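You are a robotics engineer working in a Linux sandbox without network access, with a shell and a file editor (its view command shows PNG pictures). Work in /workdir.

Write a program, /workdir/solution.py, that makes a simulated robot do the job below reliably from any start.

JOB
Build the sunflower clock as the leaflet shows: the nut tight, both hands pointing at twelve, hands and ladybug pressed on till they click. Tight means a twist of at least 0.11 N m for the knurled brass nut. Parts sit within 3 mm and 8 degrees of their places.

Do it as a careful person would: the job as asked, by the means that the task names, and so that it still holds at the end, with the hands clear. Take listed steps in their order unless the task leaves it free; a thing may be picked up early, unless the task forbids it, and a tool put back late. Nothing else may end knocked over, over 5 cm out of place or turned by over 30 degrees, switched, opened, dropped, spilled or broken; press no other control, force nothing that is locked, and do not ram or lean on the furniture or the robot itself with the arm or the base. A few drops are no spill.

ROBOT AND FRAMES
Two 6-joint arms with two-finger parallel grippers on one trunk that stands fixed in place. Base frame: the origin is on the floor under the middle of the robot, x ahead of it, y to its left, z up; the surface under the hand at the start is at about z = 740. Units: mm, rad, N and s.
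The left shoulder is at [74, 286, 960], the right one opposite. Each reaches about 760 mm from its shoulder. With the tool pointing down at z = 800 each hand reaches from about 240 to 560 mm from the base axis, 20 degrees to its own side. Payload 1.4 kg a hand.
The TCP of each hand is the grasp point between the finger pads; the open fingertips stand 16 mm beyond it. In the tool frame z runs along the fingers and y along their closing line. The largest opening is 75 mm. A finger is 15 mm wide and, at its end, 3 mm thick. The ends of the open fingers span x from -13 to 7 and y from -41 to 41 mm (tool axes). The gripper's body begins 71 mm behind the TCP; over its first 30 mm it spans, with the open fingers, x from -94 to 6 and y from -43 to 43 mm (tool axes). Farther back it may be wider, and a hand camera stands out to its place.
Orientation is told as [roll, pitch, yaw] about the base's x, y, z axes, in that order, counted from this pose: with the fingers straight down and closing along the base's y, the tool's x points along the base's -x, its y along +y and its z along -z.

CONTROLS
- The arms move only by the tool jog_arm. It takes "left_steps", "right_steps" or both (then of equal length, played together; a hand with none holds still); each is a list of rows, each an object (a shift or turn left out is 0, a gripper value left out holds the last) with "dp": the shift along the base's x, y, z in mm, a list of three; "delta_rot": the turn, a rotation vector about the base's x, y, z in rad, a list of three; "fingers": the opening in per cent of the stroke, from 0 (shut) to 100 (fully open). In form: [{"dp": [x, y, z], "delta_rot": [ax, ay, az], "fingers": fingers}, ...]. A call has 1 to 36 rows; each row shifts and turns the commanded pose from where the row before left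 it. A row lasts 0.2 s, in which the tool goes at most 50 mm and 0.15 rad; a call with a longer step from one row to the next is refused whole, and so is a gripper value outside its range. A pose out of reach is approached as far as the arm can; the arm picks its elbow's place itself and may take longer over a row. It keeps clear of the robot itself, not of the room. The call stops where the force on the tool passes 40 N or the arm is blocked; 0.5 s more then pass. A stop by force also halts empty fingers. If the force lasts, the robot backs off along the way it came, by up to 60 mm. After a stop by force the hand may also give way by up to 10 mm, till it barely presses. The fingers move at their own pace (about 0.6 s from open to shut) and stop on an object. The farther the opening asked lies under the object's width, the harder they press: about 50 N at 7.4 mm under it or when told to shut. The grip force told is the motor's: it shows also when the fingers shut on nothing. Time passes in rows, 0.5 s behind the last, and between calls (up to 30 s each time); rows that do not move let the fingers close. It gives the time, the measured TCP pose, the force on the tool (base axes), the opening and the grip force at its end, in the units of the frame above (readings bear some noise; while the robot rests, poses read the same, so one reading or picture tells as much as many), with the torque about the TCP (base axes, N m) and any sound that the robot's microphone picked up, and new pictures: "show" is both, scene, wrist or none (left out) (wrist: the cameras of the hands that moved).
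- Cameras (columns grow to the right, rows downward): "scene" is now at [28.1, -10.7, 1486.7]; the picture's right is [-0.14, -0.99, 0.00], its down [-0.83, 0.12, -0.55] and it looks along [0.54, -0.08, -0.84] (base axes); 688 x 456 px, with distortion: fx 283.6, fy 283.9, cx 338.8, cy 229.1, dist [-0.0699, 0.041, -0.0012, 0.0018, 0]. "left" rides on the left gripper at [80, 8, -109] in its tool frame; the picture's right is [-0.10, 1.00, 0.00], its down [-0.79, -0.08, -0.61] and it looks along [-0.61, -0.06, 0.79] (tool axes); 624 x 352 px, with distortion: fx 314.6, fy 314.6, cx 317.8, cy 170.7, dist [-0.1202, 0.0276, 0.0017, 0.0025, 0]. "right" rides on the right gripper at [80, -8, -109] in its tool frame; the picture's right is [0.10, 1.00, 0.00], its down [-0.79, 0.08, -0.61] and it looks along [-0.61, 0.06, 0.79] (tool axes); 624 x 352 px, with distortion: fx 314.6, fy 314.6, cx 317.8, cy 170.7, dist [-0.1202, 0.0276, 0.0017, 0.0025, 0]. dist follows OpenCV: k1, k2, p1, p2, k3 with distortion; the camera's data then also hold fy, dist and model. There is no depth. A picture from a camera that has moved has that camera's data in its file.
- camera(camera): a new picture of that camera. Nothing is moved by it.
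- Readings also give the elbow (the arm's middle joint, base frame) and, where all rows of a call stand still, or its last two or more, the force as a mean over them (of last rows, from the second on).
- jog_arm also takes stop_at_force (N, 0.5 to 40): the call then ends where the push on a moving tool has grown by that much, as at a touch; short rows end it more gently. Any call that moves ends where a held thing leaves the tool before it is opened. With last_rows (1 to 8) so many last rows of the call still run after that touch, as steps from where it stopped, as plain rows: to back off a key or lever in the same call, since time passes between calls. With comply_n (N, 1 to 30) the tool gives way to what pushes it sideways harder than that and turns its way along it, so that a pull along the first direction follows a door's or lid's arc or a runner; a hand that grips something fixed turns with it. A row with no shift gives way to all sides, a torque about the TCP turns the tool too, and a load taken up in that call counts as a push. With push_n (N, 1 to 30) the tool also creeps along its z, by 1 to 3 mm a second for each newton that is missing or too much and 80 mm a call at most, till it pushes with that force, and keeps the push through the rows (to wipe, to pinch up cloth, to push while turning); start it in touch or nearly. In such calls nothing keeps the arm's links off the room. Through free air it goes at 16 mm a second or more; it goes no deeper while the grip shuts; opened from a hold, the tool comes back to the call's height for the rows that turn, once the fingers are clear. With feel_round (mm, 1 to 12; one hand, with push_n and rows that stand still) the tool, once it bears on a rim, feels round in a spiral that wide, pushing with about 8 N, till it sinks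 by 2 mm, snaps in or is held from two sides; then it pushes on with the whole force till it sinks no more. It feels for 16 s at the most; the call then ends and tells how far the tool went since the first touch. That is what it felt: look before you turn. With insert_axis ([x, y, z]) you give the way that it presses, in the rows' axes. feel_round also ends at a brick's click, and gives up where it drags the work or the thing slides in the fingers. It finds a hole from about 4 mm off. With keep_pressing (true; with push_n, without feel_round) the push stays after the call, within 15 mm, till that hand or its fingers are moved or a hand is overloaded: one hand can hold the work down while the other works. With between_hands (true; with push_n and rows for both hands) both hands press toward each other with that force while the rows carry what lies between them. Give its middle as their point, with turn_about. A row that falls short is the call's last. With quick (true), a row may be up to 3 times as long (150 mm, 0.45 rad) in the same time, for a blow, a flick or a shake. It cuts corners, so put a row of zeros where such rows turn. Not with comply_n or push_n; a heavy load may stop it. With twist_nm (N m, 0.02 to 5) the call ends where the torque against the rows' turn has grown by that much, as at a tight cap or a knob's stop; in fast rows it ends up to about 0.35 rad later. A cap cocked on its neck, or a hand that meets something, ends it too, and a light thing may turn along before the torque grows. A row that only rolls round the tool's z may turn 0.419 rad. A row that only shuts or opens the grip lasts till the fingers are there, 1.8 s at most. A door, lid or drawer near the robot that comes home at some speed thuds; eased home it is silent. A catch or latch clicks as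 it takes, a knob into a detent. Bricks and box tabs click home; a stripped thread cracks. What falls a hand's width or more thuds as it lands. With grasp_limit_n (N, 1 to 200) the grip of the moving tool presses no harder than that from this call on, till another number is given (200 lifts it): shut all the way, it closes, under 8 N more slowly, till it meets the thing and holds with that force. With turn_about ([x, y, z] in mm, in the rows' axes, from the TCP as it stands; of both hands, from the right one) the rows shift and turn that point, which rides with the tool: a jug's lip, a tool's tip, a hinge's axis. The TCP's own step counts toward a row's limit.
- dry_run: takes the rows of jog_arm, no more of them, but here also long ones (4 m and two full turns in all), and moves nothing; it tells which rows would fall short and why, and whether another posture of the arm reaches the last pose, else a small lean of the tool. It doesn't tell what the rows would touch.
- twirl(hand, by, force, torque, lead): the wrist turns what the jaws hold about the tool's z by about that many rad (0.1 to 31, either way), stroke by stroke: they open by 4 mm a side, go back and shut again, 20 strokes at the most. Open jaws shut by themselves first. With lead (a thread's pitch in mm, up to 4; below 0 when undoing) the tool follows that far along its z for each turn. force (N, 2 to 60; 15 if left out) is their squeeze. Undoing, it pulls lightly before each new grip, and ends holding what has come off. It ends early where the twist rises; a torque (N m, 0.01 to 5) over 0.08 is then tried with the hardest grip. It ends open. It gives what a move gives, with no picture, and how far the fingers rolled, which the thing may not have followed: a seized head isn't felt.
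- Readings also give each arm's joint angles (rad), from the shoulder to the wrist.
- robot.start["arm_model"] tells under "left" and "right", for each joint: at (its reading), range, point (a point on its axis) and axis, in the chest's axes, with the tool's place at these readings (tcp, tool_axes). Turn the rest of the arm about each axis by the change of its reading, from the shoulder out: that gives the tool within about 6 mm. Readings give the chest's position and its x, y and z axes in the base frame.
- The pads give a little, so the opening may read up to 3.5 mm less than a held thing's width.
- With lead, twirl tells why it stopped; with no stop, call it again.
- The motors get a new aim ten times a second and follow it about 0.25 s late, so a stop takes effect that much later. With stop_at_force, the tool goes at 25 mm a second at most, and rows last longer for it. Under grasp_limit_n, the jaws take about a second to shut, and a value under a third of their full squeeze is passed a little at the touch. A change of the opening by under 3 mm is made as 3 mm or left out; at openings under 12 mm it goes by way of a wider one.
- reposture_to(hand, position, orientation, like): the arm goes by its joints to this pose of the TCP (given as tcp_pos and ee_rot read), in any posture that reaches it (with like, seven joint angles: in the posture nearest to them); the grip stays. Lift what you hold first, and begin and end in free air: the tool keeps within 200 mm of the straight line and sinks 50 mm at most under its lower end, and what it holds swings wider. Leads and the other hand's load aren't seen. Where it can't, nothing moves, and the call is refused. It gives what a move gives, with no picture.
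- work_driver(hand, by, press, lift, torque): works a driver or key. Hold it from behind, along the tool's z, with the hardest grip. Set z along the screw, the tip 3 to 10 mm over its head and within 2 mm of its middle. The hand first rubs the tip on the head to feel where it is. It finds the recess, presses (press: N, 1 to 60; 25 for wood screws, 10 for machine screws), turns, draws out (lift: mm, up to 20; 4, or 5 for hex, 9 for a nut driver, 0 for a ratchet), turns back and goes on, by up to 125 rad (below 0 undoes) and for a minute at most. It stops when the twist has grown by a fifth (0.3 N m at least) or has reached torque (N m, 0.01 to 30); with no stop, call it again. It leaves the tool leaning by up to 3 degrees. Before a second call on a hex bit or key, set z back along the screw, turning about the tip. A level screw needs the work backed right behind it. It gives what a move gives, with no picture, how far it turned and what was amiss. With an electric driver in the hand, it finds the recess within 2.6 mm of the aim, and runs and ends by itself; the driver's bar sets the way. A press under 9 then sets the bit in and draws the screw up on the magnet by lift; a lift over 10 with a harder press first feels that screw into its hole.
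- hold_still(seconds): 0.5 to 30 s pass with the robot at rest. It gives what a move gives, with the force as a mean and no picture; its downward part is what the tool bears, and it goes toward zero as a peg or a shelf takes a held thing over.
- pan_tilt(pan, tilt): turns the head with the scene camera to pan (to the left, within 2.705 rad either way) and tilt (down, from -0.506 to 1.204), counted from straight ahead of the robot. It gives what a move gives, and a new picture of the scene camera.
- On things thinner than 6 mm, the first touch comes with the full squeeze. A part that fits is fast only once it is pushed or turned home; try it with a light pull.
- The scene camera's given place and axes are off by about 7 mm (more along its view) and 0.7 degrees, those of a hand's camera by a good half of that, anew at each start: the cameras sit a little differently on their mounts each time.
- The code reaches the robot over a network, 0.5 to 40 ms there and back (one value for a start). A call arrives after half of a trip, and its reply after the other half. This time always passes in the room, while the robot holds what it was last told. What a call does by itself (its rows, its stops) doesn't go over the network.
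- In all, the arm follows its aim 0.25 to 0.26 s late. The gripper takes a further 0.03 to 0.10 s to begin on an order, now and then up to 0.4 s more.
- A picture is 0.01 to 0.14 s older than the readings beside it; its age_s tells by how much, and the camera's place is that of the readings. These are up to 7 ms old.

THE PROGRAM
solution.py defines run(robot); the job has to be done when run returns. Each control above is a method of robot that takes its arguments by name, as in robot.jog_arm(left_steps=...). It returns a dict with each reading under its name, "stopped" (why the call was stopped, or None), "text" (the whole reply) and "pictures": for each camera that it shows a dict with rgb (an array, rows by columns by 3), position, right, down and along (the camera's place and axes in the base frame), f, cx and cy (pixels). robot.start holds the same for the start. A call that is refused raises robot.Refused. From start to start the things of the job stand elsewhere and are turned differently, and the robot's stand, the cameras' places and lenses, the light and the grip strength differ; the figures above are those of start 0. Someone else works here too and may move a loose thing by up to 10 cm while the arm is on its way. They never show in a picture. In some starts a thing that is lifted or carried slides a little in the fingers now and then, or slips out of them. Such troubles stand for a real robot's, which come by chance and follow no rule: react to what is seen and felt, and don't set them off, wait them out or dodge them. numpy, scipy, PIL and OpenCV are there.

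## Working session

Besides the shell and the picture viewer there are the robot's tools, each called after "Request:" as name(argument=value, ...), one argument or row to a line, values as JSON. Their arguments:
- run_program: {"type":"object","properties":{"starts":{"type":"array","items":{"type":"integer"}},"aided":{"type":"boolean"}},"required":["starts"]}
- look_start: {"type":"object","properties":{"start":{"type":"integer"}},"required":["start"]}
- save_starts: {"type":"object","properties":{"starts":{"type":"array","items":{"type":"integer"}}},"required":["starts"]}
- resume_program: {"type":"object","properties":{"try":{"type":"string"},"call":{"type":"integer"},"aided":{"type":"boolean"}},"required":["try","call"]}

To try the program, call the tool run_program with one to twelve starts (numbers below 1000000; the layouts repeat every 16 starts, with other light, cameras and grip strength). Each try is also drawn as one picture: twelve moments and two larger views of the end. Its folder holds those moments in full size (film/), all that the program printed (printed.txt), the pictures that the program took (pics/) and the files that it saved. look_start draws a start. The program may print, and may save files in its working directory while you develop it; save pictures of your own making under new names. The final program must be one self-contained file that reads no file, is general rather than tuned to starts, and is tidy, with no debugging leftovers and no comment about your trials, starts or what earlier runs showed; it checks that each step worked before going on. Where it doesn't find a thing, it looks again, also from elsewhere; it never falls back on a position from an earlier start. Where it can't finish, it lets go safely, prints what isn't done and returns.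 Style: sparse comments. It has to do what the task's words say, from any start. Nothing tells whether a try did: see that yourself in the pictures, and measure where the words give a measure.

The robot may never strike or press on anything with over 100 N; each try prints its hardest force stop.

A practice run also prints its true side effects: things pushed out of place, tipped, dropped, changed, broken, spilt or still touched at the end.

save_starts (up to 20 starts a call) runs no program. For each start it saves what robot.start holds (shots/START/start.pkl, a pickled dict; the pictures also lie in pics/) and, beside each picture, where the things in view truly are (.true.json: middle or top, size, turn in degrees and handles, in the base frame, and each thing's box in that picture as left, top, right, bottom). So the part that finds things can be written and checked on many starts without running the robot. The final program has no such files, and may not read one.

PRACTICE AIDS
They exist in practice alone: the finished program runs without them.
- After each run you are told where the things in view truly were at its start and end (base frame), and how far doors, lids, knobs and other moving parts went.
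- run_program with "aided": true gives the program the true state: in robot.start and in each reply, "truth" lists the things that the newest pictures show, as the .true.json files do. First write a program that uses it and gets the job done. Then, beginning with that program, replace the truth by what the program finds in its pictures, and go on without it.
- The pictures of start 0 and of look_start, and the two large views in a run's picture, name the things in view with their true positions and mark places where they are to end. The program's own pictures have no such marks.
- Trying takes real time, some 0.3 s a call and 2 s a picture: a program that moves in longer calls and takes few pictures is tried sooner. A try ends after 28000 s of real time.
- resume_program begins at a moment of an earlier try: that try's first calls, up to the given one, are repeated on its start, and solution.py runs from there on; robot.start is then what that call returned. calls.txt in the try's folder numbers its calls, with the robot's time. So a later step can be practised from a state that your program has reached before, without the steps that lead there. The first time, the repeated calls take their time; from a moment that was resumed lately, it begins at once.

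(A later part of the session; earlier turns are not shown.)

```bash
cd /workdir; cat > dev/lib0.py <<'E'
import numpy as np, cv2
from scipy.spatial.transform import Rotation as Rot
R0=np.diag([-1.,1,-1])
def rpy2R(r): return Rot.from_euler('xyz',r).as_matrix()@R0
def R2rpy(R): return Rot.from_matrix(R@R0).as_euler('xyz')
def K(c): return np.array([[c['f'],0,c['cx']],[0,c['fy'],c['cy']],[0,0,1.]])
def camR(c): return np.array([c['right'],c['down'],c['along']]).T
def rays(c,uv):
    p=cv2.undistortPointsIter(np.array(uv,float).reshape(-1,1,2),K(c),np.array(c['dist']),None,None,(3,30,1e-6)).reshape(-1,2)
    return np.c_[p,np.ones(len(p))]@camR(c).T
def onz(c,uv,z):
    d=rays(c,uv); p=np.array(c['position'])
    return p+d*((z-p[2])/d[:,2])[:,None]
def proj(c,P):
    X=(np.array(P,float).reshape(-1,3)-c['position'])@camR(c)
    return cv2.projectPoints(X,np.zeros(3),np.zeros(3),K(c),np.array(c['dist']))[0].reshape(-1,2)
class Arm:
    def __init__(s,robot,h):
        s.r=robot;s.h=h;s.upd(robot.start); s.cp=s.p.copy(); s.cR=s.R.copy()
    def upd(s,o):
        s.o=o;s.p=np.array(o[s.h+'_tcp_pos']);s.R=rpy2R(o[s.h+'_ee_rot'])
    def go(s,p,R=None,fingers=None,show='none',v=40,w=0.14,tail=0,**kw):
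        R=s.R if R is None else R
        d=np.array(p,float)-s.p; rv=Rot.from_matrix(R@s.R.T).as_rotvec()
        n=int(max(1,np.ceil(np.linalg.norm(d)/v),np.ceil(np.linalg.norm(rv)/w)))
        row={'dp':list(d/n),'delta_rot':list(rv/n)}
        if fingers is not None: row['fingers']=fingers
        o=s.r.jog_arm(**{s.h+'_steps':[row]*n+[{}]*tail},show=show,**kw)
        s.upd(o)
        print(s.h,'go',np.round(p,1),np.round(R2rpy(R),3),'->',s.p,o[s.h+'_ee_rot'],o[s.h+'_contact_force'],o['stopped'],'t',o['t'])
        return o
E
python3 - <<'E'
import sys,pickle; sys.path.insert(0,'dev')
from lib0 import *
d=pickle.load(open('shots/5/start.pkl','rb'));c=d['pictures']['scene']
print(onz(c,[[987-688,164],[1135-688,174]],740))
print(onz(c,[[987-688,48],[1155-688,57]],1000))
print(onz(c,[[987-688,48],[1155-688,57]],980))
print(onz(c,[[1085-688,186],[1208-688,300],[1190-688,285],[1210-688,318]],750))
E
```

```text
[[ 701.03714185  176.2404515   740.        ]
 [ 698.40576246 -246.55951779  740.        ]]
[[ 852.86867367  174.08940956 1000.        ]
 [ 849.72594708 -242.01876603 1000.        ]]
[[ 886.92923753  181.02505531  980.        ]
 [ 883.65691397 -252.2422203   980.        ]]
[[ 634.37096533 -102.9488301   750.        ]
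 [ 329.70974294 -378.12728468  750.        ]
 [ 363.52752856 -342.88092906  750.        ]
 [ 287.9553528  -374.80846321  750.        ]]
```

```bash
cd /workdir; cat > solution.py <<'E'
import sys; sys.path.insert(0,'/workdir/dev')
from lib0 import *
def run(robot):
    L=Arm(robot,'left');Rr=Arm(robot,'right')
    up=np.array([150,0,260.])/300; n=np.array([-up[2],0,up[0]])
    base=np.array([700,176,740.])
    def panel(i,j): return base+up*(270-87*(i+.5))+np.array([0,-1,0])*(105*(j+.5))
    for A,cols,cy in((L,(0,1),8),(Rr,(2,3),-8)):
        p0=A.p.copy();Rs=A.R.copy()
        R=rpy2R([0,-0.5,0])
        for i in range(3):
            for j in cols:
                cam=panel(i,j)+n*200
                p=cam-R@np.array([80,cy,-109.])
                A.go(p,R,show='wrist',tail=2)
        A.go([450,A.p[1],950],R)
        if A is L: A.go([300,450,980],Rs)
    R=rpy2R([0,0,0])
    for tgt in ([455,-36,760],[330,-36,760],[428,-211,780],[562,-387,775],[330,-378,760],[634,-103,750],[281,-194,750]):
        Rr.go(np.array(tgt)+[-30,0,80],R,show='wrist',tail=2)
        Rr.go(np.array(tgt)+[-20,0,80],rpy2R([0,0.55,0]),show='wrist',tail=2)
        Rr.go(np.array(tgt)+[-30,0,110],R)
    robot.pan_tilt(pan=0,tilt=1.0)
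E
```

```text
(no output)
```

Request:
run_program(
  starts=[5],
  aided=true,
)

```text
start 5: the program ran to its end; ended at 50 s after 37 calls; force stops 0; side effects: none; picture: runs/003_start5/film.png
truly, at the start (base frame, mm): green clock back middle [409.0, -36.0, 758.0], turned -89.0 degrees; black clock movement middle [428.0, -211.0, 772.0], turned -122.0 degrees; orange petal middle [341.0, 104.0, 747.0], turned 164.0 degrees; yellow petal middle [524.0, 273.0, 747.0], turned 36.0 degrees; yellow petal middle [362.0, 538.0, 747.0], turned -88.0 degrees; orange petal middle [359.0, 193.0, 747.0], turned 92.0 degrees; yellow petal middle [268.0, 289.0, 747.0], turned 39.0 degrees; yellow petal middle [424.0, 426.0, 747.0], turned -110.0 degrees; orange petal middle [374.0, 285.0, 747.0], turned 60.0 degrees; yellow petal middle [535.0, 357.0, 747.0], turned 7.0 degrees; yellow petal middle [287.0, 191.0, 747.0], turned 29.0 degrees; orange petal middle [510.0, 193.0, 747.0], turned 172.0 degrees; yellow petal middle [605.0, 150.0, 747.0], turned -63.0 degrees; yellow petal middle [476.0, 105.0, 747.0], turned -7.0 degrees; brown clock dial middle [562.0, -387.0, 771.0], turned -123.0 degrees; green leaf middle [281.0, -194.0, 747.0], turned -102.0 degrees
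truly, at the end (base frame, mm): green clock back middle [409.0, -36.0, 758.0], turned -89.0 degrees; black clock movement middle [428.0, -211.0, 772.0], turned -122.0 degrees; orange petal middle [341.0, 104.0, 747.0], turned 164.0 degrees; yellow petal middle [524.0, 273.0, 747.0], turned 36.0 degrees; yellow petal middle [362.0, 538.0, 747.0], turned -88.0 degrees; orange petal middle [359.0, 193.0, 747.0], turned 92.0 degrees; yellow petal middle [268.0, 289.0, 747.0], turned 39.0 degrees; yellow petal middle [424.0, 426.0, 747.0], turned -110.0 degrees; orange petal middle [374.0, 285.0, 747.0], turned 60.0 degrees; yellow petal middle [535.0, 357.0, 747.0], turned 7.0 degrees; yellow petal middle [287.0, 191.0, 747.0], turned 29.0 degrees; orange petal middle [510.0, 193.0, 747.0], turned 172.0 degrees; yellow petal middle [605.0, 150.0, 747.0], turned -63.0 degrees; yellow petal middle [476.0, 105.0, 747.0], turned -7.0 degrees; brown clock dial middle [562.0, -387.0, 771.0], turned -123.0 degrees; green leaf middle [281.0, -194.0, 747.0], turned -102.0 degrees
 ] -> [ 456.1 -203.5  955.8] [0.004, -0.52, -0.001] [2.7, 2.1, 0.5] None t 17.1
right go [425 -36 840] [0. 0. 0.] -> [423.6 -36.8 843.9] [0.0, -0.014, 0.0] [-2.6, -2.0, -0.1] None t 19.2
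right go [435 -36 840] [0.   0.55 0.  ] -> [426.7 -33.5 842.4] [0.002, 0.143, 0.002] [2.3, 1.9, 0.3] None t 20.2
right go [425 -36 870] [0. 0. 0.] -> [424.4 -40.8 860.5] [-0.001, 0.025, -0.005] [3.7, 2.0, 0.8] None t 21.1
right go [300 -36 840] [0. 0. 0.] -> [299.4 -34.4 841.7] [-0.002, 0.007, 0.005] [1.6, 1.0, -0.5] None t 22.9
right go [310 -36 840] [0.   0.55 0.  ] -> [310.  -36.4 845.8] [0.002, 0.523, -0.005] [-1.6, -2.0, 0.5] None t 24.6
right go [300 -36 870] [0. 0. 0.] -> [300.7 -35.4 865.4] [-0.005, 0.021, 0.001] [2.7, 2.3, 0.4] None t 26.0
right go [ 398 -211  860] [0. 0. 0.] -> [ 399.1 -212.2  863.8] [0.003, -0.016, -0.004] [-0.5, 0.7, 0.0] None t 28.1
right go [ 408 -211  860] [0.   0.55 0.  ] -> [ 403.8 -210.2  862.1] [-0.005, 0.381, 0.002] [-0.1, -0.2, -0.2] None t 29.5
right go [ 398 -211  890] [0. 0. 0.] -> [ 399.1 -211.8  884.6] [0.014, 0.021, 0.002] [3.2, 0.9, -0.8] None t 30.6
right go [ 532 -387  855] [0. 0. 0.] -> [ 523.6 -385.1  850.4] [0.005, 0.016, -0.007] [2.9, -0.7, 0.2] None t 32.8
right go [ 542 -387  855] [0.   0.55 0.  ] -> [ 526.4 -385.4  848.8] [0.004, 0.007, -0.007] [2.8, 0.1, -0.8] None t 33.5
right go [ 532 -387  885] [0. 0. 0.] -> [ 527.3 -385.9  854. ] [0.002, -0.003, -0.007] [0.4, -0.5, 0.4] None t 34.3
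right go [ 300 -378  840] [0. 0. 0.] -> [ 293.7 -373.9  845. ] [0.003, 0.014, 0.007] [0.4, 0.2, -0.9] None t 36.5
right go [ 310 -378  840] [0.   0.55 0.  ] -> [ 317.5 -382.4  846.6] [-0.01, 0.512, -0.002] [-2.7, 0.7, 0.7] None t 38.2
right go [ 300 -378  870] [0. 0. 0.] -> [ 301.2 -378.6  867.4] [-0.011, 0.012, 0.002] [2.6, 0.1, 0.1] None t 39.6
right go [ 604 -103  830] [0. 0. 0.] -> [ 520.2 -177.6  834.6] [-0.004, 0.02, 0.003] [0.7, -0.2, 0.5] None t 41.9
right go [ 614 -103  830] [0.   0.55 0.  ] -> [ 526.6 -175.7  841.2] [0.004, -0.016, 0.003] [-0.1, -0.3, 1.0] None t 42.6
right go [ 604 -103  860] [0. 0. 0.] -> [ 526.2 -175.5  845.3] [0.005, -0.019, 0.003] [-1.4, -0.7, 0.8] None t 43.5
right go [ 251 -194  830] [0. 0. 0.] -> [ 251.  -188.3  824.4] [-0.003, 0.023, 0.002] [1.8, 0.3, 0.1] None t 46.0
right go [ 261 -194  830] [0.   0.55 0.  ] -> [ 259.7 -194.4  831.4] [-0.007, 0.532, -0.009] [-1.2, -0.6, -0.1] None t 47.7
right go [ 251 -194  860] [0. 0. 0.] -> [ 251.5 -194.2  858.8] [0.012, 0.021, 0.001] [2.1, 0.7, -0.4] None t 49.1
```

```bash
cd /workdir; ls runs/003_start5 runs/003_start5/*/ | head -120; head -20 runs/003_start5/printed.txt; head -5 runs/003_start5/calls.txt
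```

```text
runs/003_start5:
calls.txt
film
film.png
pics
printed.txt
solution.py

runs/003_start5/film/:
00_0s.png
01_6s.png
02_12s.png
03_17s.png
04_23s.png
05_28s.png
06_28s.png
07_34s.png
08_40s.png
09_46s.png
10_50s.png
11_50s.png

runs/003_start5/pics/:
000_left.json
000_left.png
000_right.json
000_right.png
000_scene.json
000_scene.png
001_left.json
001_left.png
002_left.json
002_left.png
003_left.json
003_left.png
004_left.json
004_left.png
005_left.json
005_left.png
006_left.json
006_left.png
010_right.json
010_right.png
012_right.json
012_right.png
013_right.json
013_right.png
014_right.json
014_right.png
015_right.json
015_right.png
016_right.json
016_right.png
019_right.json
019_right.png
020_right.json
020_right.png
022_right.json
022_right.png
024_right.json
024_right.png
026_right.json
026_right.png
028_right.json
028_right.png
030_right.json
030_right.png
031_right.json
031_right.png
034_right.json
034_right.png
035_right.json
035_right.png
038_right.json
038_right.png
039_right.json
039_right.png
041_right.json
041_right.png
043_right.json
043_right.png
045_scene.json
045_scene.png
left go [762.4 115.5 979. ] [ 0.  -0.5  0. ] -> [ 484.7  186.5 1003.7] [-0.009, -0.194, -0.004] [-2.6, 0.1, -1.6] None t 1.6
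left go [762.4  10.5 979. ] [ 0.  -0.5  0. ] -> [ 488.8  183.7 1001.3] [-0.009, -0.206, 0.0] [0.9, 0.2, 0.4] None t 2.3
left go [718.9 115.5 903.6] [ 0.  -0.5  0. ] -> [509.2 178.3 991.8] [-0.012, -0.234, 0.0] [-1.1, 0.7, -0.9] None t 3.1
left go [718.9  10.5 903.6] [ 0.  -0.5  0. ] -> [515.4 171.9 986.8] [-0.012, -0.252, -0.003] [-1.0, -0.1, -0.7] None t 3.9
left go [675.4 115.5 828.2] [ 0.  -0.5  0. ] -> [552.  160.3 954.1] [-0.014, -0.316, 0.003] [-1.3, 1.1, 0.2] None t 4.8
left go [675.4  10.5 828.2] [ 0.  -0.5  0. ] -> [553.9 154.4 944.6] [-0.007, -0.312, 0.0] [1.2, 0.4, 0.3] None t 5.5
left go [450.  154.4 950. ] [ 0.  -0.5  0. ] -> [446.4 154.6 943.2] [0.009, -0.483, -0.007] [0.9, 0.4, -0.5] None t 6.8
left go [300 450 980] [-0.004  0.     0.   ] -> [304.5 446.7 987.7] [-0.005, -0.024, 0.01] [-1.0, -1.0, -0.7] None t 9.1
right go [762.4 -78.5 979. ] [ 0.  -0.5  0. ] -> [ 544.8 -234.7  960.5] [-0.007, -0.244, 0.001] [1.2, 0.3, -1.3] None t 11.7
right go [ 762.4 -183.5  979. ] [ 0.  -0.5  0. ] -> [ 553.1 -233.2  976.9] [0.002, -0.311, 0.0] [-1.5, -0.6, 0.1] None t 12.4
right go [718.9 -78.5 903.6] [ 0.  -0.5  0. ] -> [ 556.8 -227.4  967.6] [0.004, -0.308, 0.002] [-1.2, -1.5, -0.6] None t 13.2
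right go [ 718.9 -183.5  903.6] [ 0.  -0.5  0. ] -> [ 557.6 -227.4  966.5] [0.0, -0.307, -0.002] [-2.7, 0.0, 0.5] None t 13.9
right go [675.4 -78.5 828.2] [ 0.  -0.5  0. ] -> [ 570.4 -208.2  953. ] [0.0, -0.342, 0.003] [-0.7, 0.0, -0.1] None t 14.7
right go [ 675.4 -183.5  828.2] [ 0.  -0.5  0. ] -> [ 586.1 -205.7  912.3] [-0.007, -0.333, 0.0] [-0.8, 0.1, -0.7] None t 15.7
right go [ 450.  -205.7  950. ] [ 0.  -0.5  0. ] -> [ 456.1 -203.5  955.8] [0.004, -0.52, -0.001] [2.7, 2.1, 0.5] None t 17.1
right go [425 -36 840] [0. 0. 0.] -> [423.6 -36.8 843.9] [0.0, -0.014, 0.0] [-2.6, -2.0, -0.1] None t 19.2
right go [435 -36 840] [0.   0.55 0.  ] -> [426.7 -33.5 842.4] [0.002, 0.143, 0.002] [2.3, 1.9, 0.3] None t 20.2
right go [425 -36 870] [0. 0. 0.] -> [424.4 -40.8 860.5] [-0.001, 0.025, -0.005] [3.7, 2.0, 0.8] None t 21.1
right go [300 -36 840] [0. 0. 0.] -> [299.4 -34.4 841.7] [-0.002, 0.007, 0.005] [1.6, 1.0, -0.5] None t 22.9
right go [310 -36 840] [0.   0.55 0.  ] -> [310.  -36.4 845.8] [0.002, 0.523, -0.005] [-1.6, -2.0, 0.5] None t 24.6
1 1.6 s jog_arm
2 2.3 s jog_arm
3 3.1 s jog_arm
4 3.9 s jog_arm
5 4.8 s jog_arm
```

View /workdir/runs/003_start5/film.png

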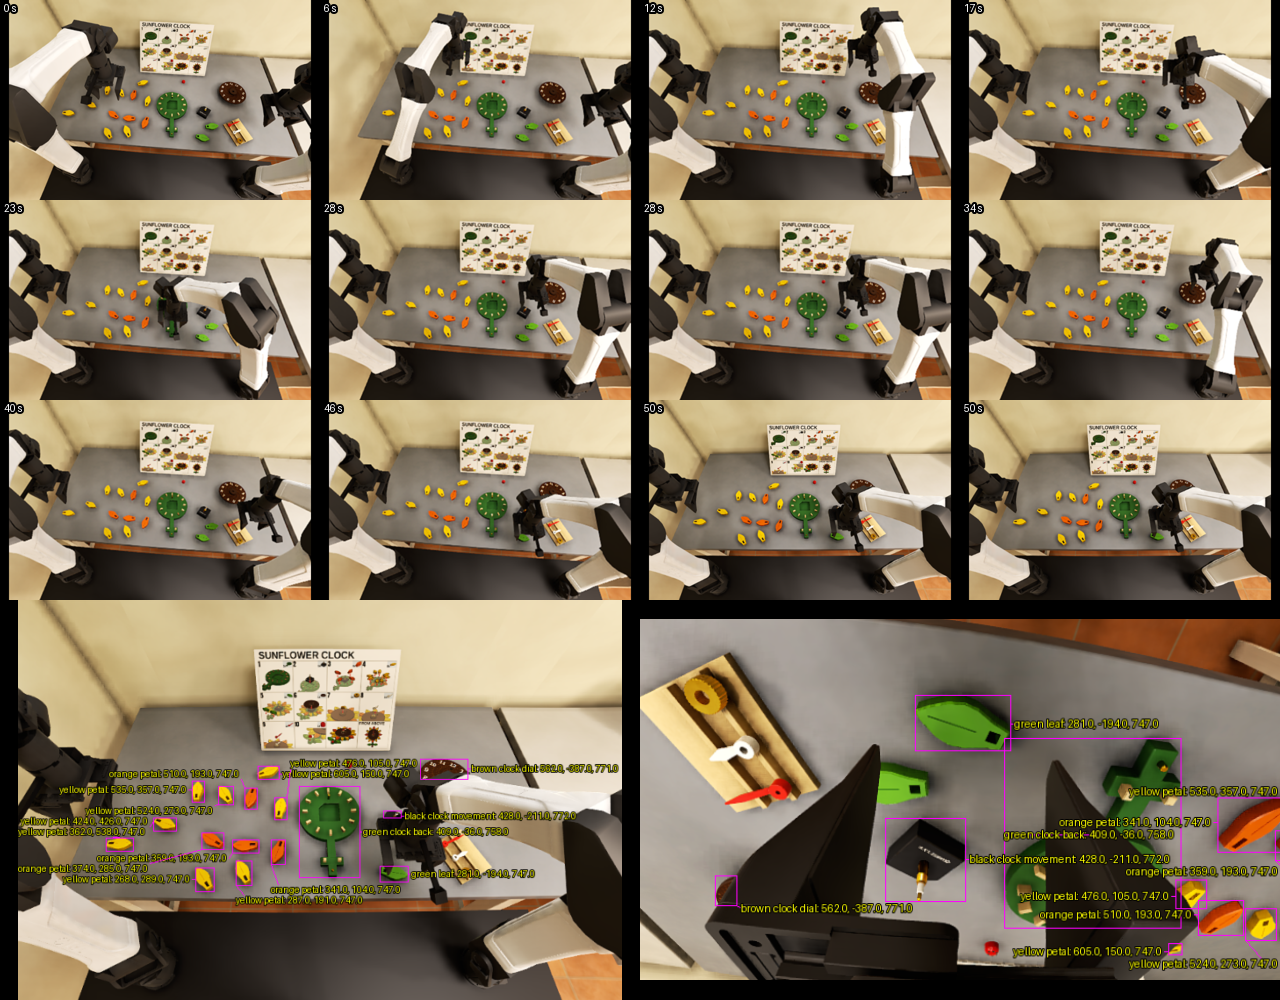

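```bash
cd /workdir; cat > dev/sheet.py <<'E'
import sys,cv2,numpy as np
# usage: sheet.py out cols scale files...
out,cols,sc=sys.argv[1],int(sys.argv[2]),float(sys.argv[3]); ims=[]
for f in sys.argv[4:]:
    im=cv2.imread(f)
    if 'scene' not in f and '/pics/' in f: im=cv2.rotate(im,cv2.ROTATE_180)
    im=cv2.resize(im,None,fx=sc,fy=sc,interpolation=cv2.INTER_CUBIC)
    cv2.putText(im,f.split('/')[-1][:-4],(3,16),0,0.55,(255,0,255),2)
    ims.append(im)
h=max(i.shape[0] for i in ims);w=max(i.shape[1] for i in ims)
ims=[cv2.copyMakeBorder(i,0,h-i.shape[0],0,w-i.shape[1],0) for i in ims]
while len(ims)%cols: ims.append(np.zeros_like(ims[0]))
cv2.imwrite(out,np.vstack([np.hstack(ims[k:k+cols]) for k in range(0,len(ims),cols)]))
E
P=runs/003_start5/pics; python3 dev/sheet.py view/a.png 2 1 $P/006_left.png $P/016_right.png $P/019_right.png $P/022_right.png $P/026_right.png $P/028_right.png $P/030_right.png $P/034_right.png; python3 dev/sheet.py view/b.png 2 1 $P/035_right.png $P/038_right.png $P/041_right.png $P/043_right.png $P/024_right.png $P/020_right.png
```

```text
(no output)
```

View /workdir/view/a.png

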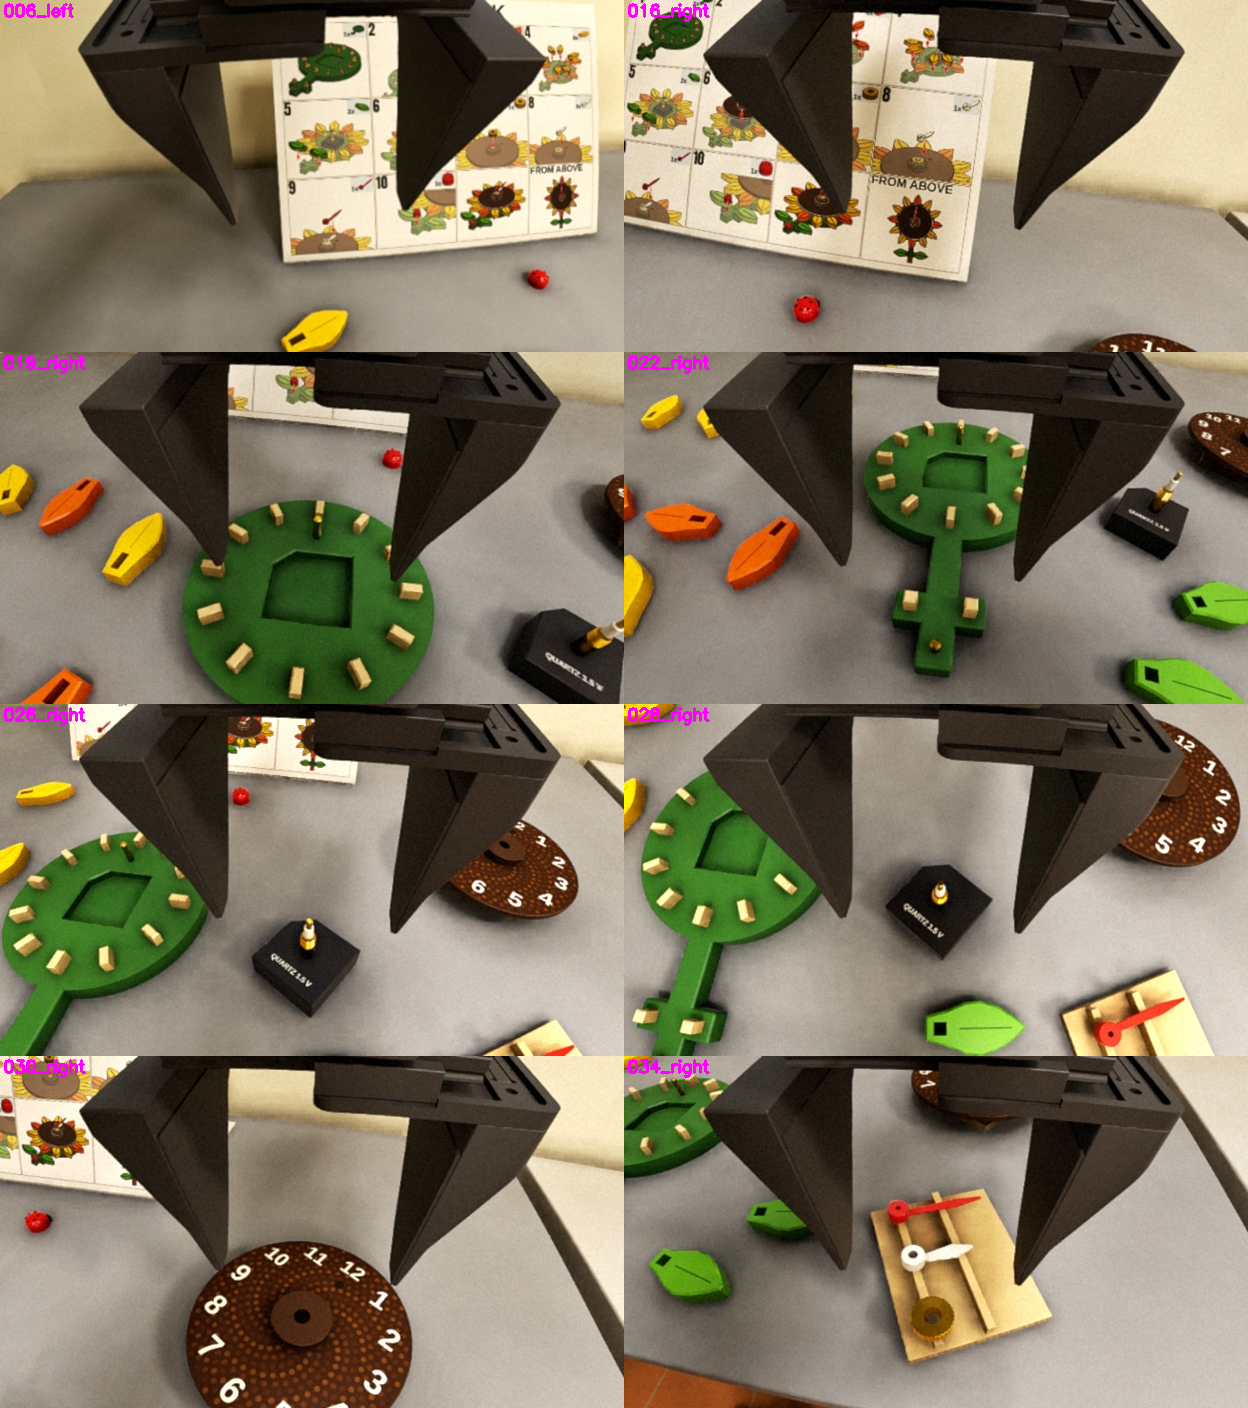

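View /workdir/view/b.png

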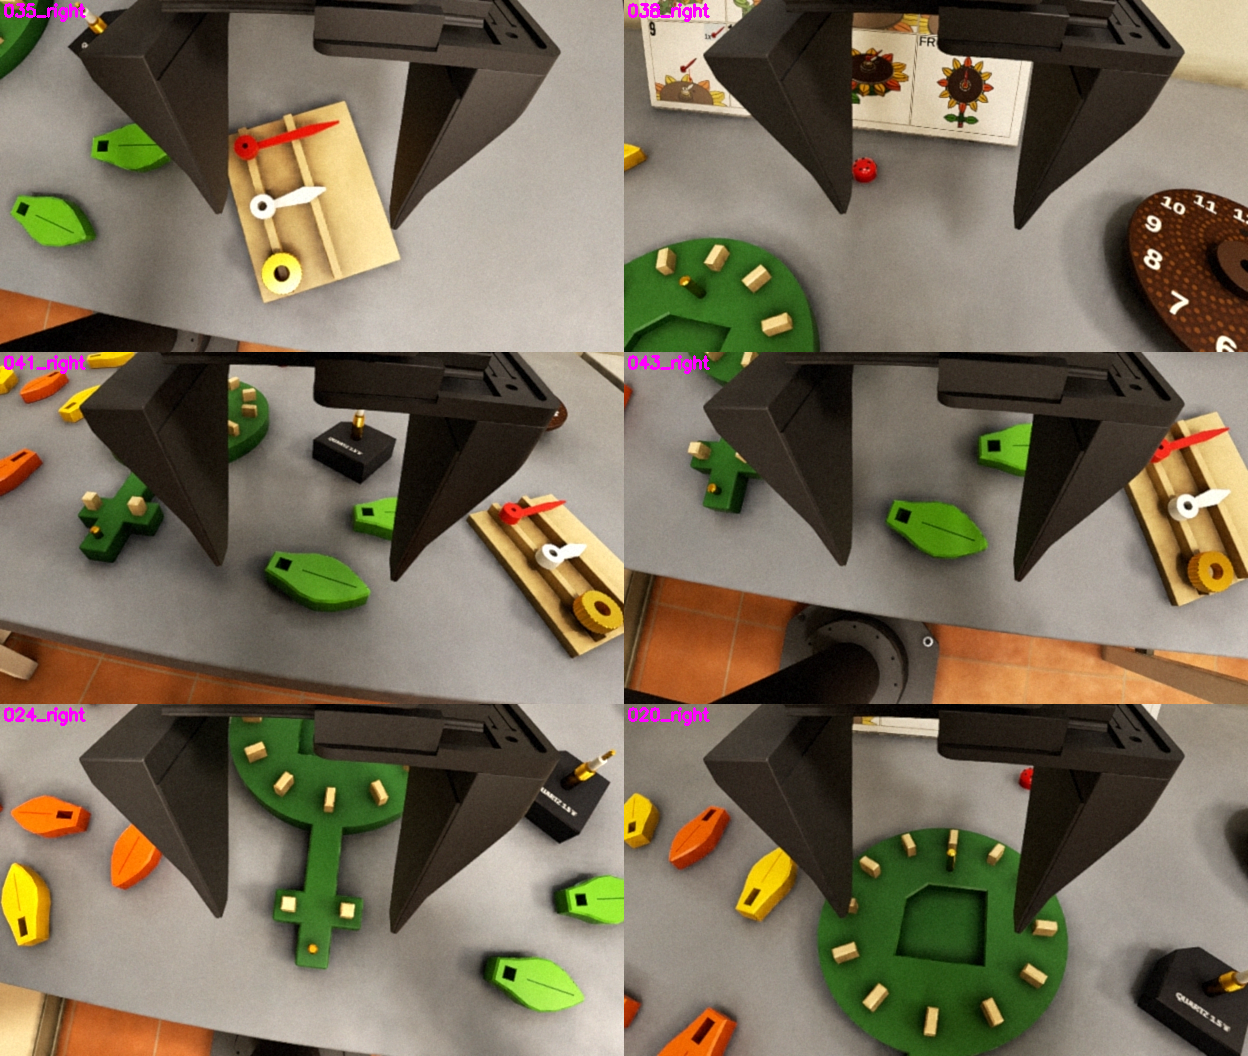

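```bash
cd /workdir; cat >> dev/lib0.py <<'E'
class Kin:
    IDX=[0,1,3,4,5,6]
    def __init__(s,start,h):
        m=start['arm_model'][h]; c=np.array(start['chest position'])
        s.q0=np.array(m['at'])[s.IDX]; s.lim=np.array(m['range'])[s.IDX]
        s.pt=np.array(m['point'])[s.IDX]+c; a=np.array(m['axis'])[s.IDX]; s.ax=a/np.linalg.norm(a,axis=1)[:,None]
        s.p0=np.array(m['tcp'])+c; u,_,v=np.linalg.svd(np.array(m['tool_axes']).T); s.R0=u@v
    def fk(s,q,jac=False):
        R=np.eye(3);t=np.zeros(3);A=[];P=[]
        for i in range(6):
            A.append(R@s.ax[i]);P.append(R@s.pt[i]+t)
            r=cv2.Rodrigues(s.ax[i]*(q[i]-s.q0[i]))[0]
            t=R@(s.pt[i]-r@s.pt[i])+t;R=R@r
        p=R@s.p0+t
        if not jac: return p,R@s.R0
        A=np.array(A);P=np.array(P)
        return p,R@s.R0,np.vstack([np.cross(A,p-P).T,A.T]),P
    def ik(s,p,R,q=None,m=0.0):
        q=s.q0.copy() if q is None else q.copy()
        W=np.array([1,1,1,200,200,200.])
        for _ in range(40):
            pp,RR,J,_=s.fk(q,True)
            e=np.r_[p-pp,cv2.Rodrigues(R@RR.T)[0].ravel()]*W
            if np.abs(e).max()<0.05: return q
            J=J*W[:,None]
            dq=np.linalg.solve(J.T@J+25*np.eye(6),J.T@e)
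            dq*=min(1,0.5/np.abs(dq).max())
            q=np.clip(q+dq,s.lim[:,0]+m,s.lim[:,1]-m)
        return None
E
python3 - <<'E'
import sys,pickle; sys.path.insert(0,'dev')
from lib0 import *
d=pickle.load(open('shots/0/start.pkl','rb'));k=Kin(d,'right')
for z in (755,790,830):
  for yaw in (0,0.8,1.57,2.0):
    out=[]
    for tilt in (0,0.1,0.2,0.35,0.5,0.7,0.9,1.2):
        R=Rot.from_rotvec([0,-tilt,0]).as_matrix()@rpy2R([0,0,yaw])
        ok=[];q=None
        for r in range(100,800,10):
            qq=k.ik(np.array([60+r,-300,z]),R,q,0.03)
            if qq is not None: ok.append(r);q=qq
        out.append((tilt,min(ok),max(ok)) if ok else None)
    print(z,yaw,out)
E
python3 - <<'E'
import cv2
a=cv2.rotate(cv2.imread('/workdir/runs/003_start5/pics/016_right.png'),1)[0:290,0:390]
cv2.imwrite('/workdir/view/a.png',cv2.resize(a,None,fx=3.3,fy=3.3,interpolation=cv2.INTER_CUBIC))
E
```

```text
755 0 [(0, 100, 490), (0.1, 100, 510), (0.2, 110, 530), (0.35, 150, 570), (0.5, 190, 610), (0.7, 240, 650), (0.9, 280, 690), (1.2, 410, 730)]
755 0.8 [(0, 100, 500), (0.1, 100, 520), (0.2, 120, 550), (0.35, 160, 580), (0.5, 200, 620), (0.7, 250, 660), (0.9, 280, 700), (1.2, 110, 740)]
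755 1.57 [(0, 100, 530), (0.1, 130, 550), (0.2, 150, 580), (0.35, 190, 610), (0.5, 220, 640), (0.7, 260, 680), (0.9, 310, 720), (1.2, 100, 740)]
755 2.0 [(0, 120, 550), (0.1, 150, 570), (0.2, 170, 590), (0.35, 210, 630), (0.5, 240, 660), (0.7, 270, 700), (0.9, 100, 730), (1.2, 100, 160)]
790 0 [(0, 100, 480), (0.1, 100, 510), (0.2, 100, 530), (0.35, 130, 570), (0.5, 170, 600), (0.7, 230, 650), (0.9, 280, 690), (1.2, 380, 740)]
790 0.8 [(0, 100, 500), (0.1, 100, 520), (0.2, 100, 540), (0.35, 140, 580), (0.5, 180, 620), (0.7, 240, 660), (0.9, 280, 700), (1.2, 110, 740)]
790 1.57 [(0, 100, 520), (0.1, 100, 550), (0.2, 130, 570), (0.35, 170, 610), (0.5, 210, 640), (0.7, 260, 680), (0.9, 300, 720), (1.2, 100, 750)]
790 2.0 [(0, 100, 540), (0.1, 120, 570), (0.2, 150, 590), (0.35, 190, 630), (0.5, 240, 660), (0.7, 280, 700), (0.9, 310, 730), (1.2, 100, 750)]
830 0 [(0, 100, 480), (0.1, 100, 500), (0.2, 100, 520), (0.35, 100, 560), (0.5, 100, 600), (0.7, 190, 650), (0.9, 260, 690), (1.2, 330, 740)]
830 0.8 [(0, 100, 490), (0.1, 100, 510), (0.2, 100, 540), (0.35, 100, 570), (0.5, 100, 610), (0.7, 210, 660), (0.9, 270, 700), (1.2, 330, 740)]
830 1.57 [(0, 100, 520), (0.1, 100, 540), (0.2, 100, 570), (0.35, 100, 600), (0.5, 170, 640), (0.7, 250, 680), (0.9, 300, 720), (1.2, 100, 750)]
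830 2.0 [(0, 100, 540), (0.1, 100, 560), (0.2, 100, 590), (0.35, 100, 620), (0.5, 200, 660), (0.7, 270, 700), (0.9, 310, 730), (1.2, 100, 760)]
```

View /workdir/view/a.png

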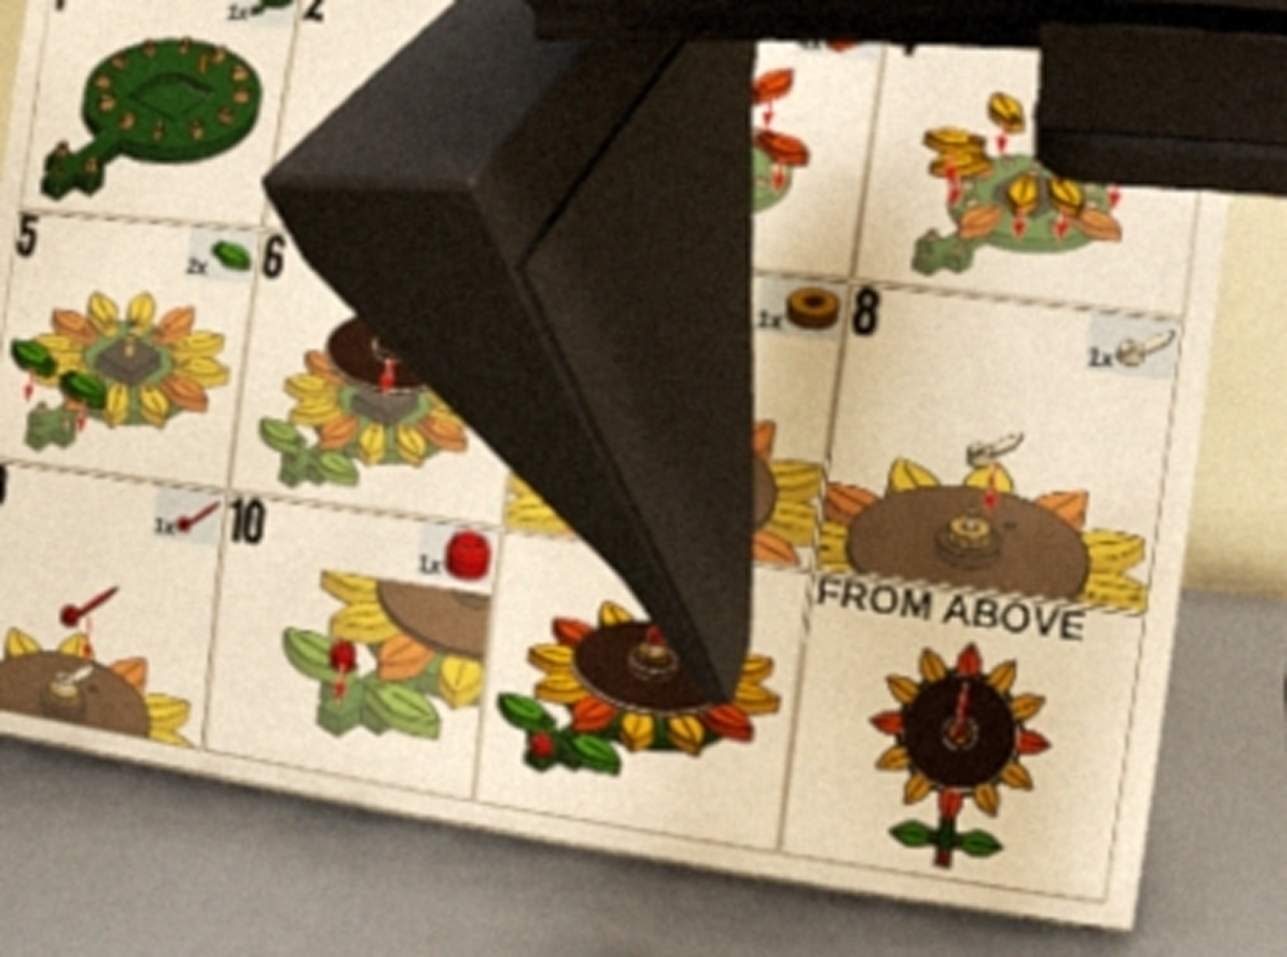

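```bash
cd /workdir; cat > solution.py <<'E'
import sys,pickle; sys.path.insert(0,'/workdir/dev')
from lib0 import *
def run(robot):
    L=Arm(robot,'left');A=Arm(robot,'right')
    log=[]
    def rec(o,tag):
        log.append((tag,o))
    k=Kin(robot.start,'right')
    L.go([300,450,980],rpy2R([0,0,0]))
    def look(tgt,yaw,pitch,dist,tag,A=A,k=k,cy=-8,off=0.25):
        R=rpy2R([0,pitch,yaw])
        a=np.arctan2(0.61,0.79)-off
        d=R@np.array([-np.sin(a),0,np.cos(a)])
        p=np.array(tgt)-d*dist-R@np.array([80,0,-109.])
        if k.ik(p,R,None,0.03) is None: print('skip',tag,yaw,pitch);return
        if p[2]<790: print('low',tag,p);return
        if np.linalg.norm(p-A.p)>60 and A.p[2]<850: A.go(A.p+[0,0,40])
        rec(A.go(p,R,show='wrist',tail=2),tag)
    A.go([300,-300,900],rpy2R([0,0,0]))
    for yaw in (-0.9,0,0.9,1.8):
        for pitch,dist in((0,200),(0.35,215)):
            look([426,-47,760],yaw,pitch,dist,'back')
    for yaw in (1.8,0.6,-0.8):
        for pitch,dist in((0,185),(0.35,200)):
            look([280,-47,760],yaw,pitch,dist,'stem')
    for yaw in (-1.2,0,1.6):
        for pitch,dist in((0,170),(0.35,190)):
            look([266,-247,750],yaw,pitch,dist,'leaf')
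    for yaw in (1.6,0.2,-1.2):
        for pitch,dist in((0,200),(0.3,225)):
            look([440,-216,770],yaw,pitch,dist,'mov')
    for yaw,pitch in ((-1.6,0),(-0.5,0),(-0.3,-0.3),(1.2,0)):
        look([521,-382,770],yaw,pitch,200,'dial')
    for yaw in (1.2,-0.2,-1.6):
        for pitch,dist in((0,170),(0.35,195)):
            look([300,-385,760],yaw,pitch,dist,'rack')
    for yaw,pitch in ((0.3,-0.2),(1.3,0)):
        look([545,-105,750],yaw,pitch,175,'bug')
    rec(A.go([340,-100,830],rpy2R([0,0,0.5]),show='wrist',tail=2),'small')
    for ax in range(3):
        for sg in (1,-1):
            for i in range(8):
                d=[0,0,0];d[ax]=sg*1.0
                o=robot.jog_arm(right_steps=[{'dp':d},{}],show='wrist' if ax==0 else 'none')
                rec(o,'small')
                print(d,o['right_tcp_pos'],o['right_ee_rot'],o['right_contact_force'],o['right_joint angles'])
    print(o['text'])
    pickle.dump((robot.start,log),open('log.pkl','wb'))
E
```

```text
(no output)
```

Request:
run_program(
  starts=[4],
  aided=true,
)

```text
start 4: the program ran to its end; ended at 128 s after 88 calls; force stops 0; side effects: none; picture: runs/004_start4/film.png
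truly, at the start (base frame, mm): green clock back middle [377.0, -47.0, 758.0], turned -88.0 degrees; black clock movement middle [440.0, -216.0, 772.0], turned -123.0 degrees; orange petal middle [254.0, 196.0, 747.0], turned -89.0 degrees; yellow petal middle [380.0, 326.0, 747.0], turned 63.0 degrees; yellow petal middle [483.0, 350.0, 747.0], turned -170.0 degrees; orange petal middle [287.0, 393.0, 747.0], turned -110.0 degrees; yellow petal middle [312.0, 303.0, 747.0], turned 101.0 degrees; yellow petal middle [324.0, 495.0, 747.0], turned 34.0 degrees; orange petal middle [389.0, 104.0, 747.0], turned 30.0 degrees; yellow petal middle [558.0, 475.0, 747.0], turned 78.0 degrees; orange petal middle [509.0, 241.0, 747.0], turned -131.0 degrees; yellow petal middle [364.0, 215.0, 747.0], turned 22.0 degrees; yellow petal middle [561.0, 154.0, 747.0], turned 20.0 degrees; brown clock dial middle [521.0, -382.0, 771.0], turned -91.0 degrees; green leaf middle [266.0, -247.0, 747.0], turned 80.0 degrees; green leaf middle [357.0, -190.0, 747.0], turned -94.0 degrees
truly, at the end (base frame, mm): green clock back middle [377.0, -47.0, 758.0], turned -88.0 degrees; black clock movement middle [440.0, -216.0, 772.0], turned -123.0 degrees; orange petal middle [254.0, 196.0, 747.0], turned -89.0 degrees; yellow petal middle [380.0, 326.0, 747.0], turned 63.0 degrees; yellow petal middle [483.0, 350.0, 747.0], turned -170.0 degrees; orange petal middle [287.0, 393.0, 747.0], turned -110.0 degrees; yellow petal middle [312.0, 303.0, 747.0], turned 101.0 degrees; yellow petal middle [324.0, 495.0, 747.0], turned 34.0 degrees; orange petal middle [389.0, 104.0, 747.0], turned 30.0 degrees; yellow petal middle [658.0, 288.0, 747.0], turned 22.0 degrees; yellow petal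 middle [558.0, 475.0, 747.0], turned 78.0 degrees; orange petal middle [509.0, 241.0, 747.0], turned -131.0 degrees; yellow petal middle [364.0, 215.0, 747.0], turned 22.0 degrees; yellow petal middle [561.0, 154.0, 747.0], turned 20.0 degrees; brown clock dial middle [521.0, -382.0, 771.0], turned -91.0 degrees; green leaf middle [266.0, -247.0, 747.0], turned 80.0 degrees
0.874, 1.576, 0.108]
[0, 0, 1.0] [338.0, -98.7, 824.6] [-0.007, 0.017, 0.508] [0.6, 0.8, -2.2] [0.616, 0.59, 0.0, 1.696, 0.874, 1.576, 0.108]
[0, 0, 1.0] [337.6, -99.1, 825.6] [-0.007, 0.019, 0.508] [0.5, 1.3, 0.3] [0.616, 0.588, 0.0, 1.696, 0.878, 1.576, 0.108]
[0, 0, 1.0] [337.8, -98.8, 826.5] [-0.007, 0.014, 0.508] [1.8, 1.5, 0.1] [0.616, 0.583, 0.0, 1.696, 0.876, 1.576, 0.108]
[0, 0, 1.0] [337.5, -98.8, 827.8] [-0.007, 0.016, 0.508] [1.7, 1.2, -0.8] [0.616, 0.581, 0.0, 1.696, 0.881, 1.576, 0.108]
[0, 0, 1.0] [337.2, -99.0, 828.0] [-0.007, 0.016, 0.508] [1.4, 0.7, -0.4] [0.616, 0.579, 0.0, 1.696, 0.883, 1.576, 0.108]
[0, 0, 1.0] [336.1, -99.9, 828.5] [-0.007, 0.021, 0.508] [0.2, 0.0, -0.5] [0.614, 0.579, 0.0, 1.696, 0.888, 1.576, 0.108]
[0, 0, -1.0] [336.5, -99.9, 828.4] [-0.007, 0.021, 0.508] [0.2, 0.8, -0.4] [0.614, 0.579, 0.0, 1.696, 0.887, 1.576, 0.106]
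[0, 0, -1.0] [336.6, -99.8, 828.4] [-0.007, 0.019, 0.508] [0.2, 1.7, -1.3] [0.614, 0.579, 0.0, 1.696, 0.887, 1.576, 0.106]
[0, 0, -1.0] [337.0, -99.5, 828.2] [-0.007, 0.018, 0.508] [0.4, 0.8, -0.7] [0.614, 0.579, 0.0, 1.696, 0.885, 1.576, 0.106]
[0, 0, -1.0] [337.1, -99.4, 828.2] [-0.007, 0.018, 0.508] [1.0, 0.2, -0.8] [0.614, 0.579, 0.0, 1.696, 0.883, 1.576, 0.106]
[0, 0, -1.0] [337.6, -99.3, 827.8] [-0.007, 0.014, 0.508] [0.8, 1.3, -0.8] [0.614, 0.579, 0.0, 1.696, 0.88, 1.576, 0.106]
[0, 0, -1.0] [337.5, -99.5, 827.1] [-0.007, 0.014, 0.508] [1.4, 1.0, 0.2] [0.614, 0.579, 0.0, 1.7, 0.876, 1.576, 0.106]
[0, 0, -1.0] [338.0, -99.1, 826.8] [-0.007, 0.01, 0.508] [0.8, 1.2, 0.3] [0.614, 0.579, 0.0, 1.702, 0.873, 1.576, 0.106]
[0, 0, -1.0] [337.7, -99.8, 825.7] [-0.007, 0.01, 0.508] [1.0, -0.2, 0.1] [0.614, 0.579, 0.0, 1.707, 0.867, 1.576, 0.106]
t: 127.5
left_tcp_pos: [300.3, 451.1, 979.3]
left_ee_rot: [0.004, -0.005, 0.003]
left_contact_force: [0.3, 0.0, 0.0]
left_moment: [0.01, 0.0, 0.02]
left_width: 74.9
left_grip_force: 0.1
left_joint angles: [-0.489, 0.183, 0.0, 1.627, 1.325, 1.573, -0.485]
left_elbow: [120.0, 331.9, 1220.2]
right_tcp_pos: [337.7, -99.8, 825.7]
right_ee_rot: [-0.007, 0.01, 0.508]
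right_contact_force: [1.0, -0.2, 0.1]
right_moment: [-0.03, 0.02, 0.01]
right_width: 74.9
right_grip_force: 0.1
right_joint angles: [0.614, 0.579, 0.0, 1.707, 0.867, 1.576, 0.106]
right_elbow: [194.9, -205.0, 1180.8]
right joints allow a turn about the tool's z of: [1.92, -2.269]
chest position: [0.1, -0.0, 960.0]
chest axes: [[1.0, 0.0, 0.0], [0.0, 1.0, 0.0], [0.0, 0.0, 1.0]]
head pan, tilt: [0.192, 1.11]
```

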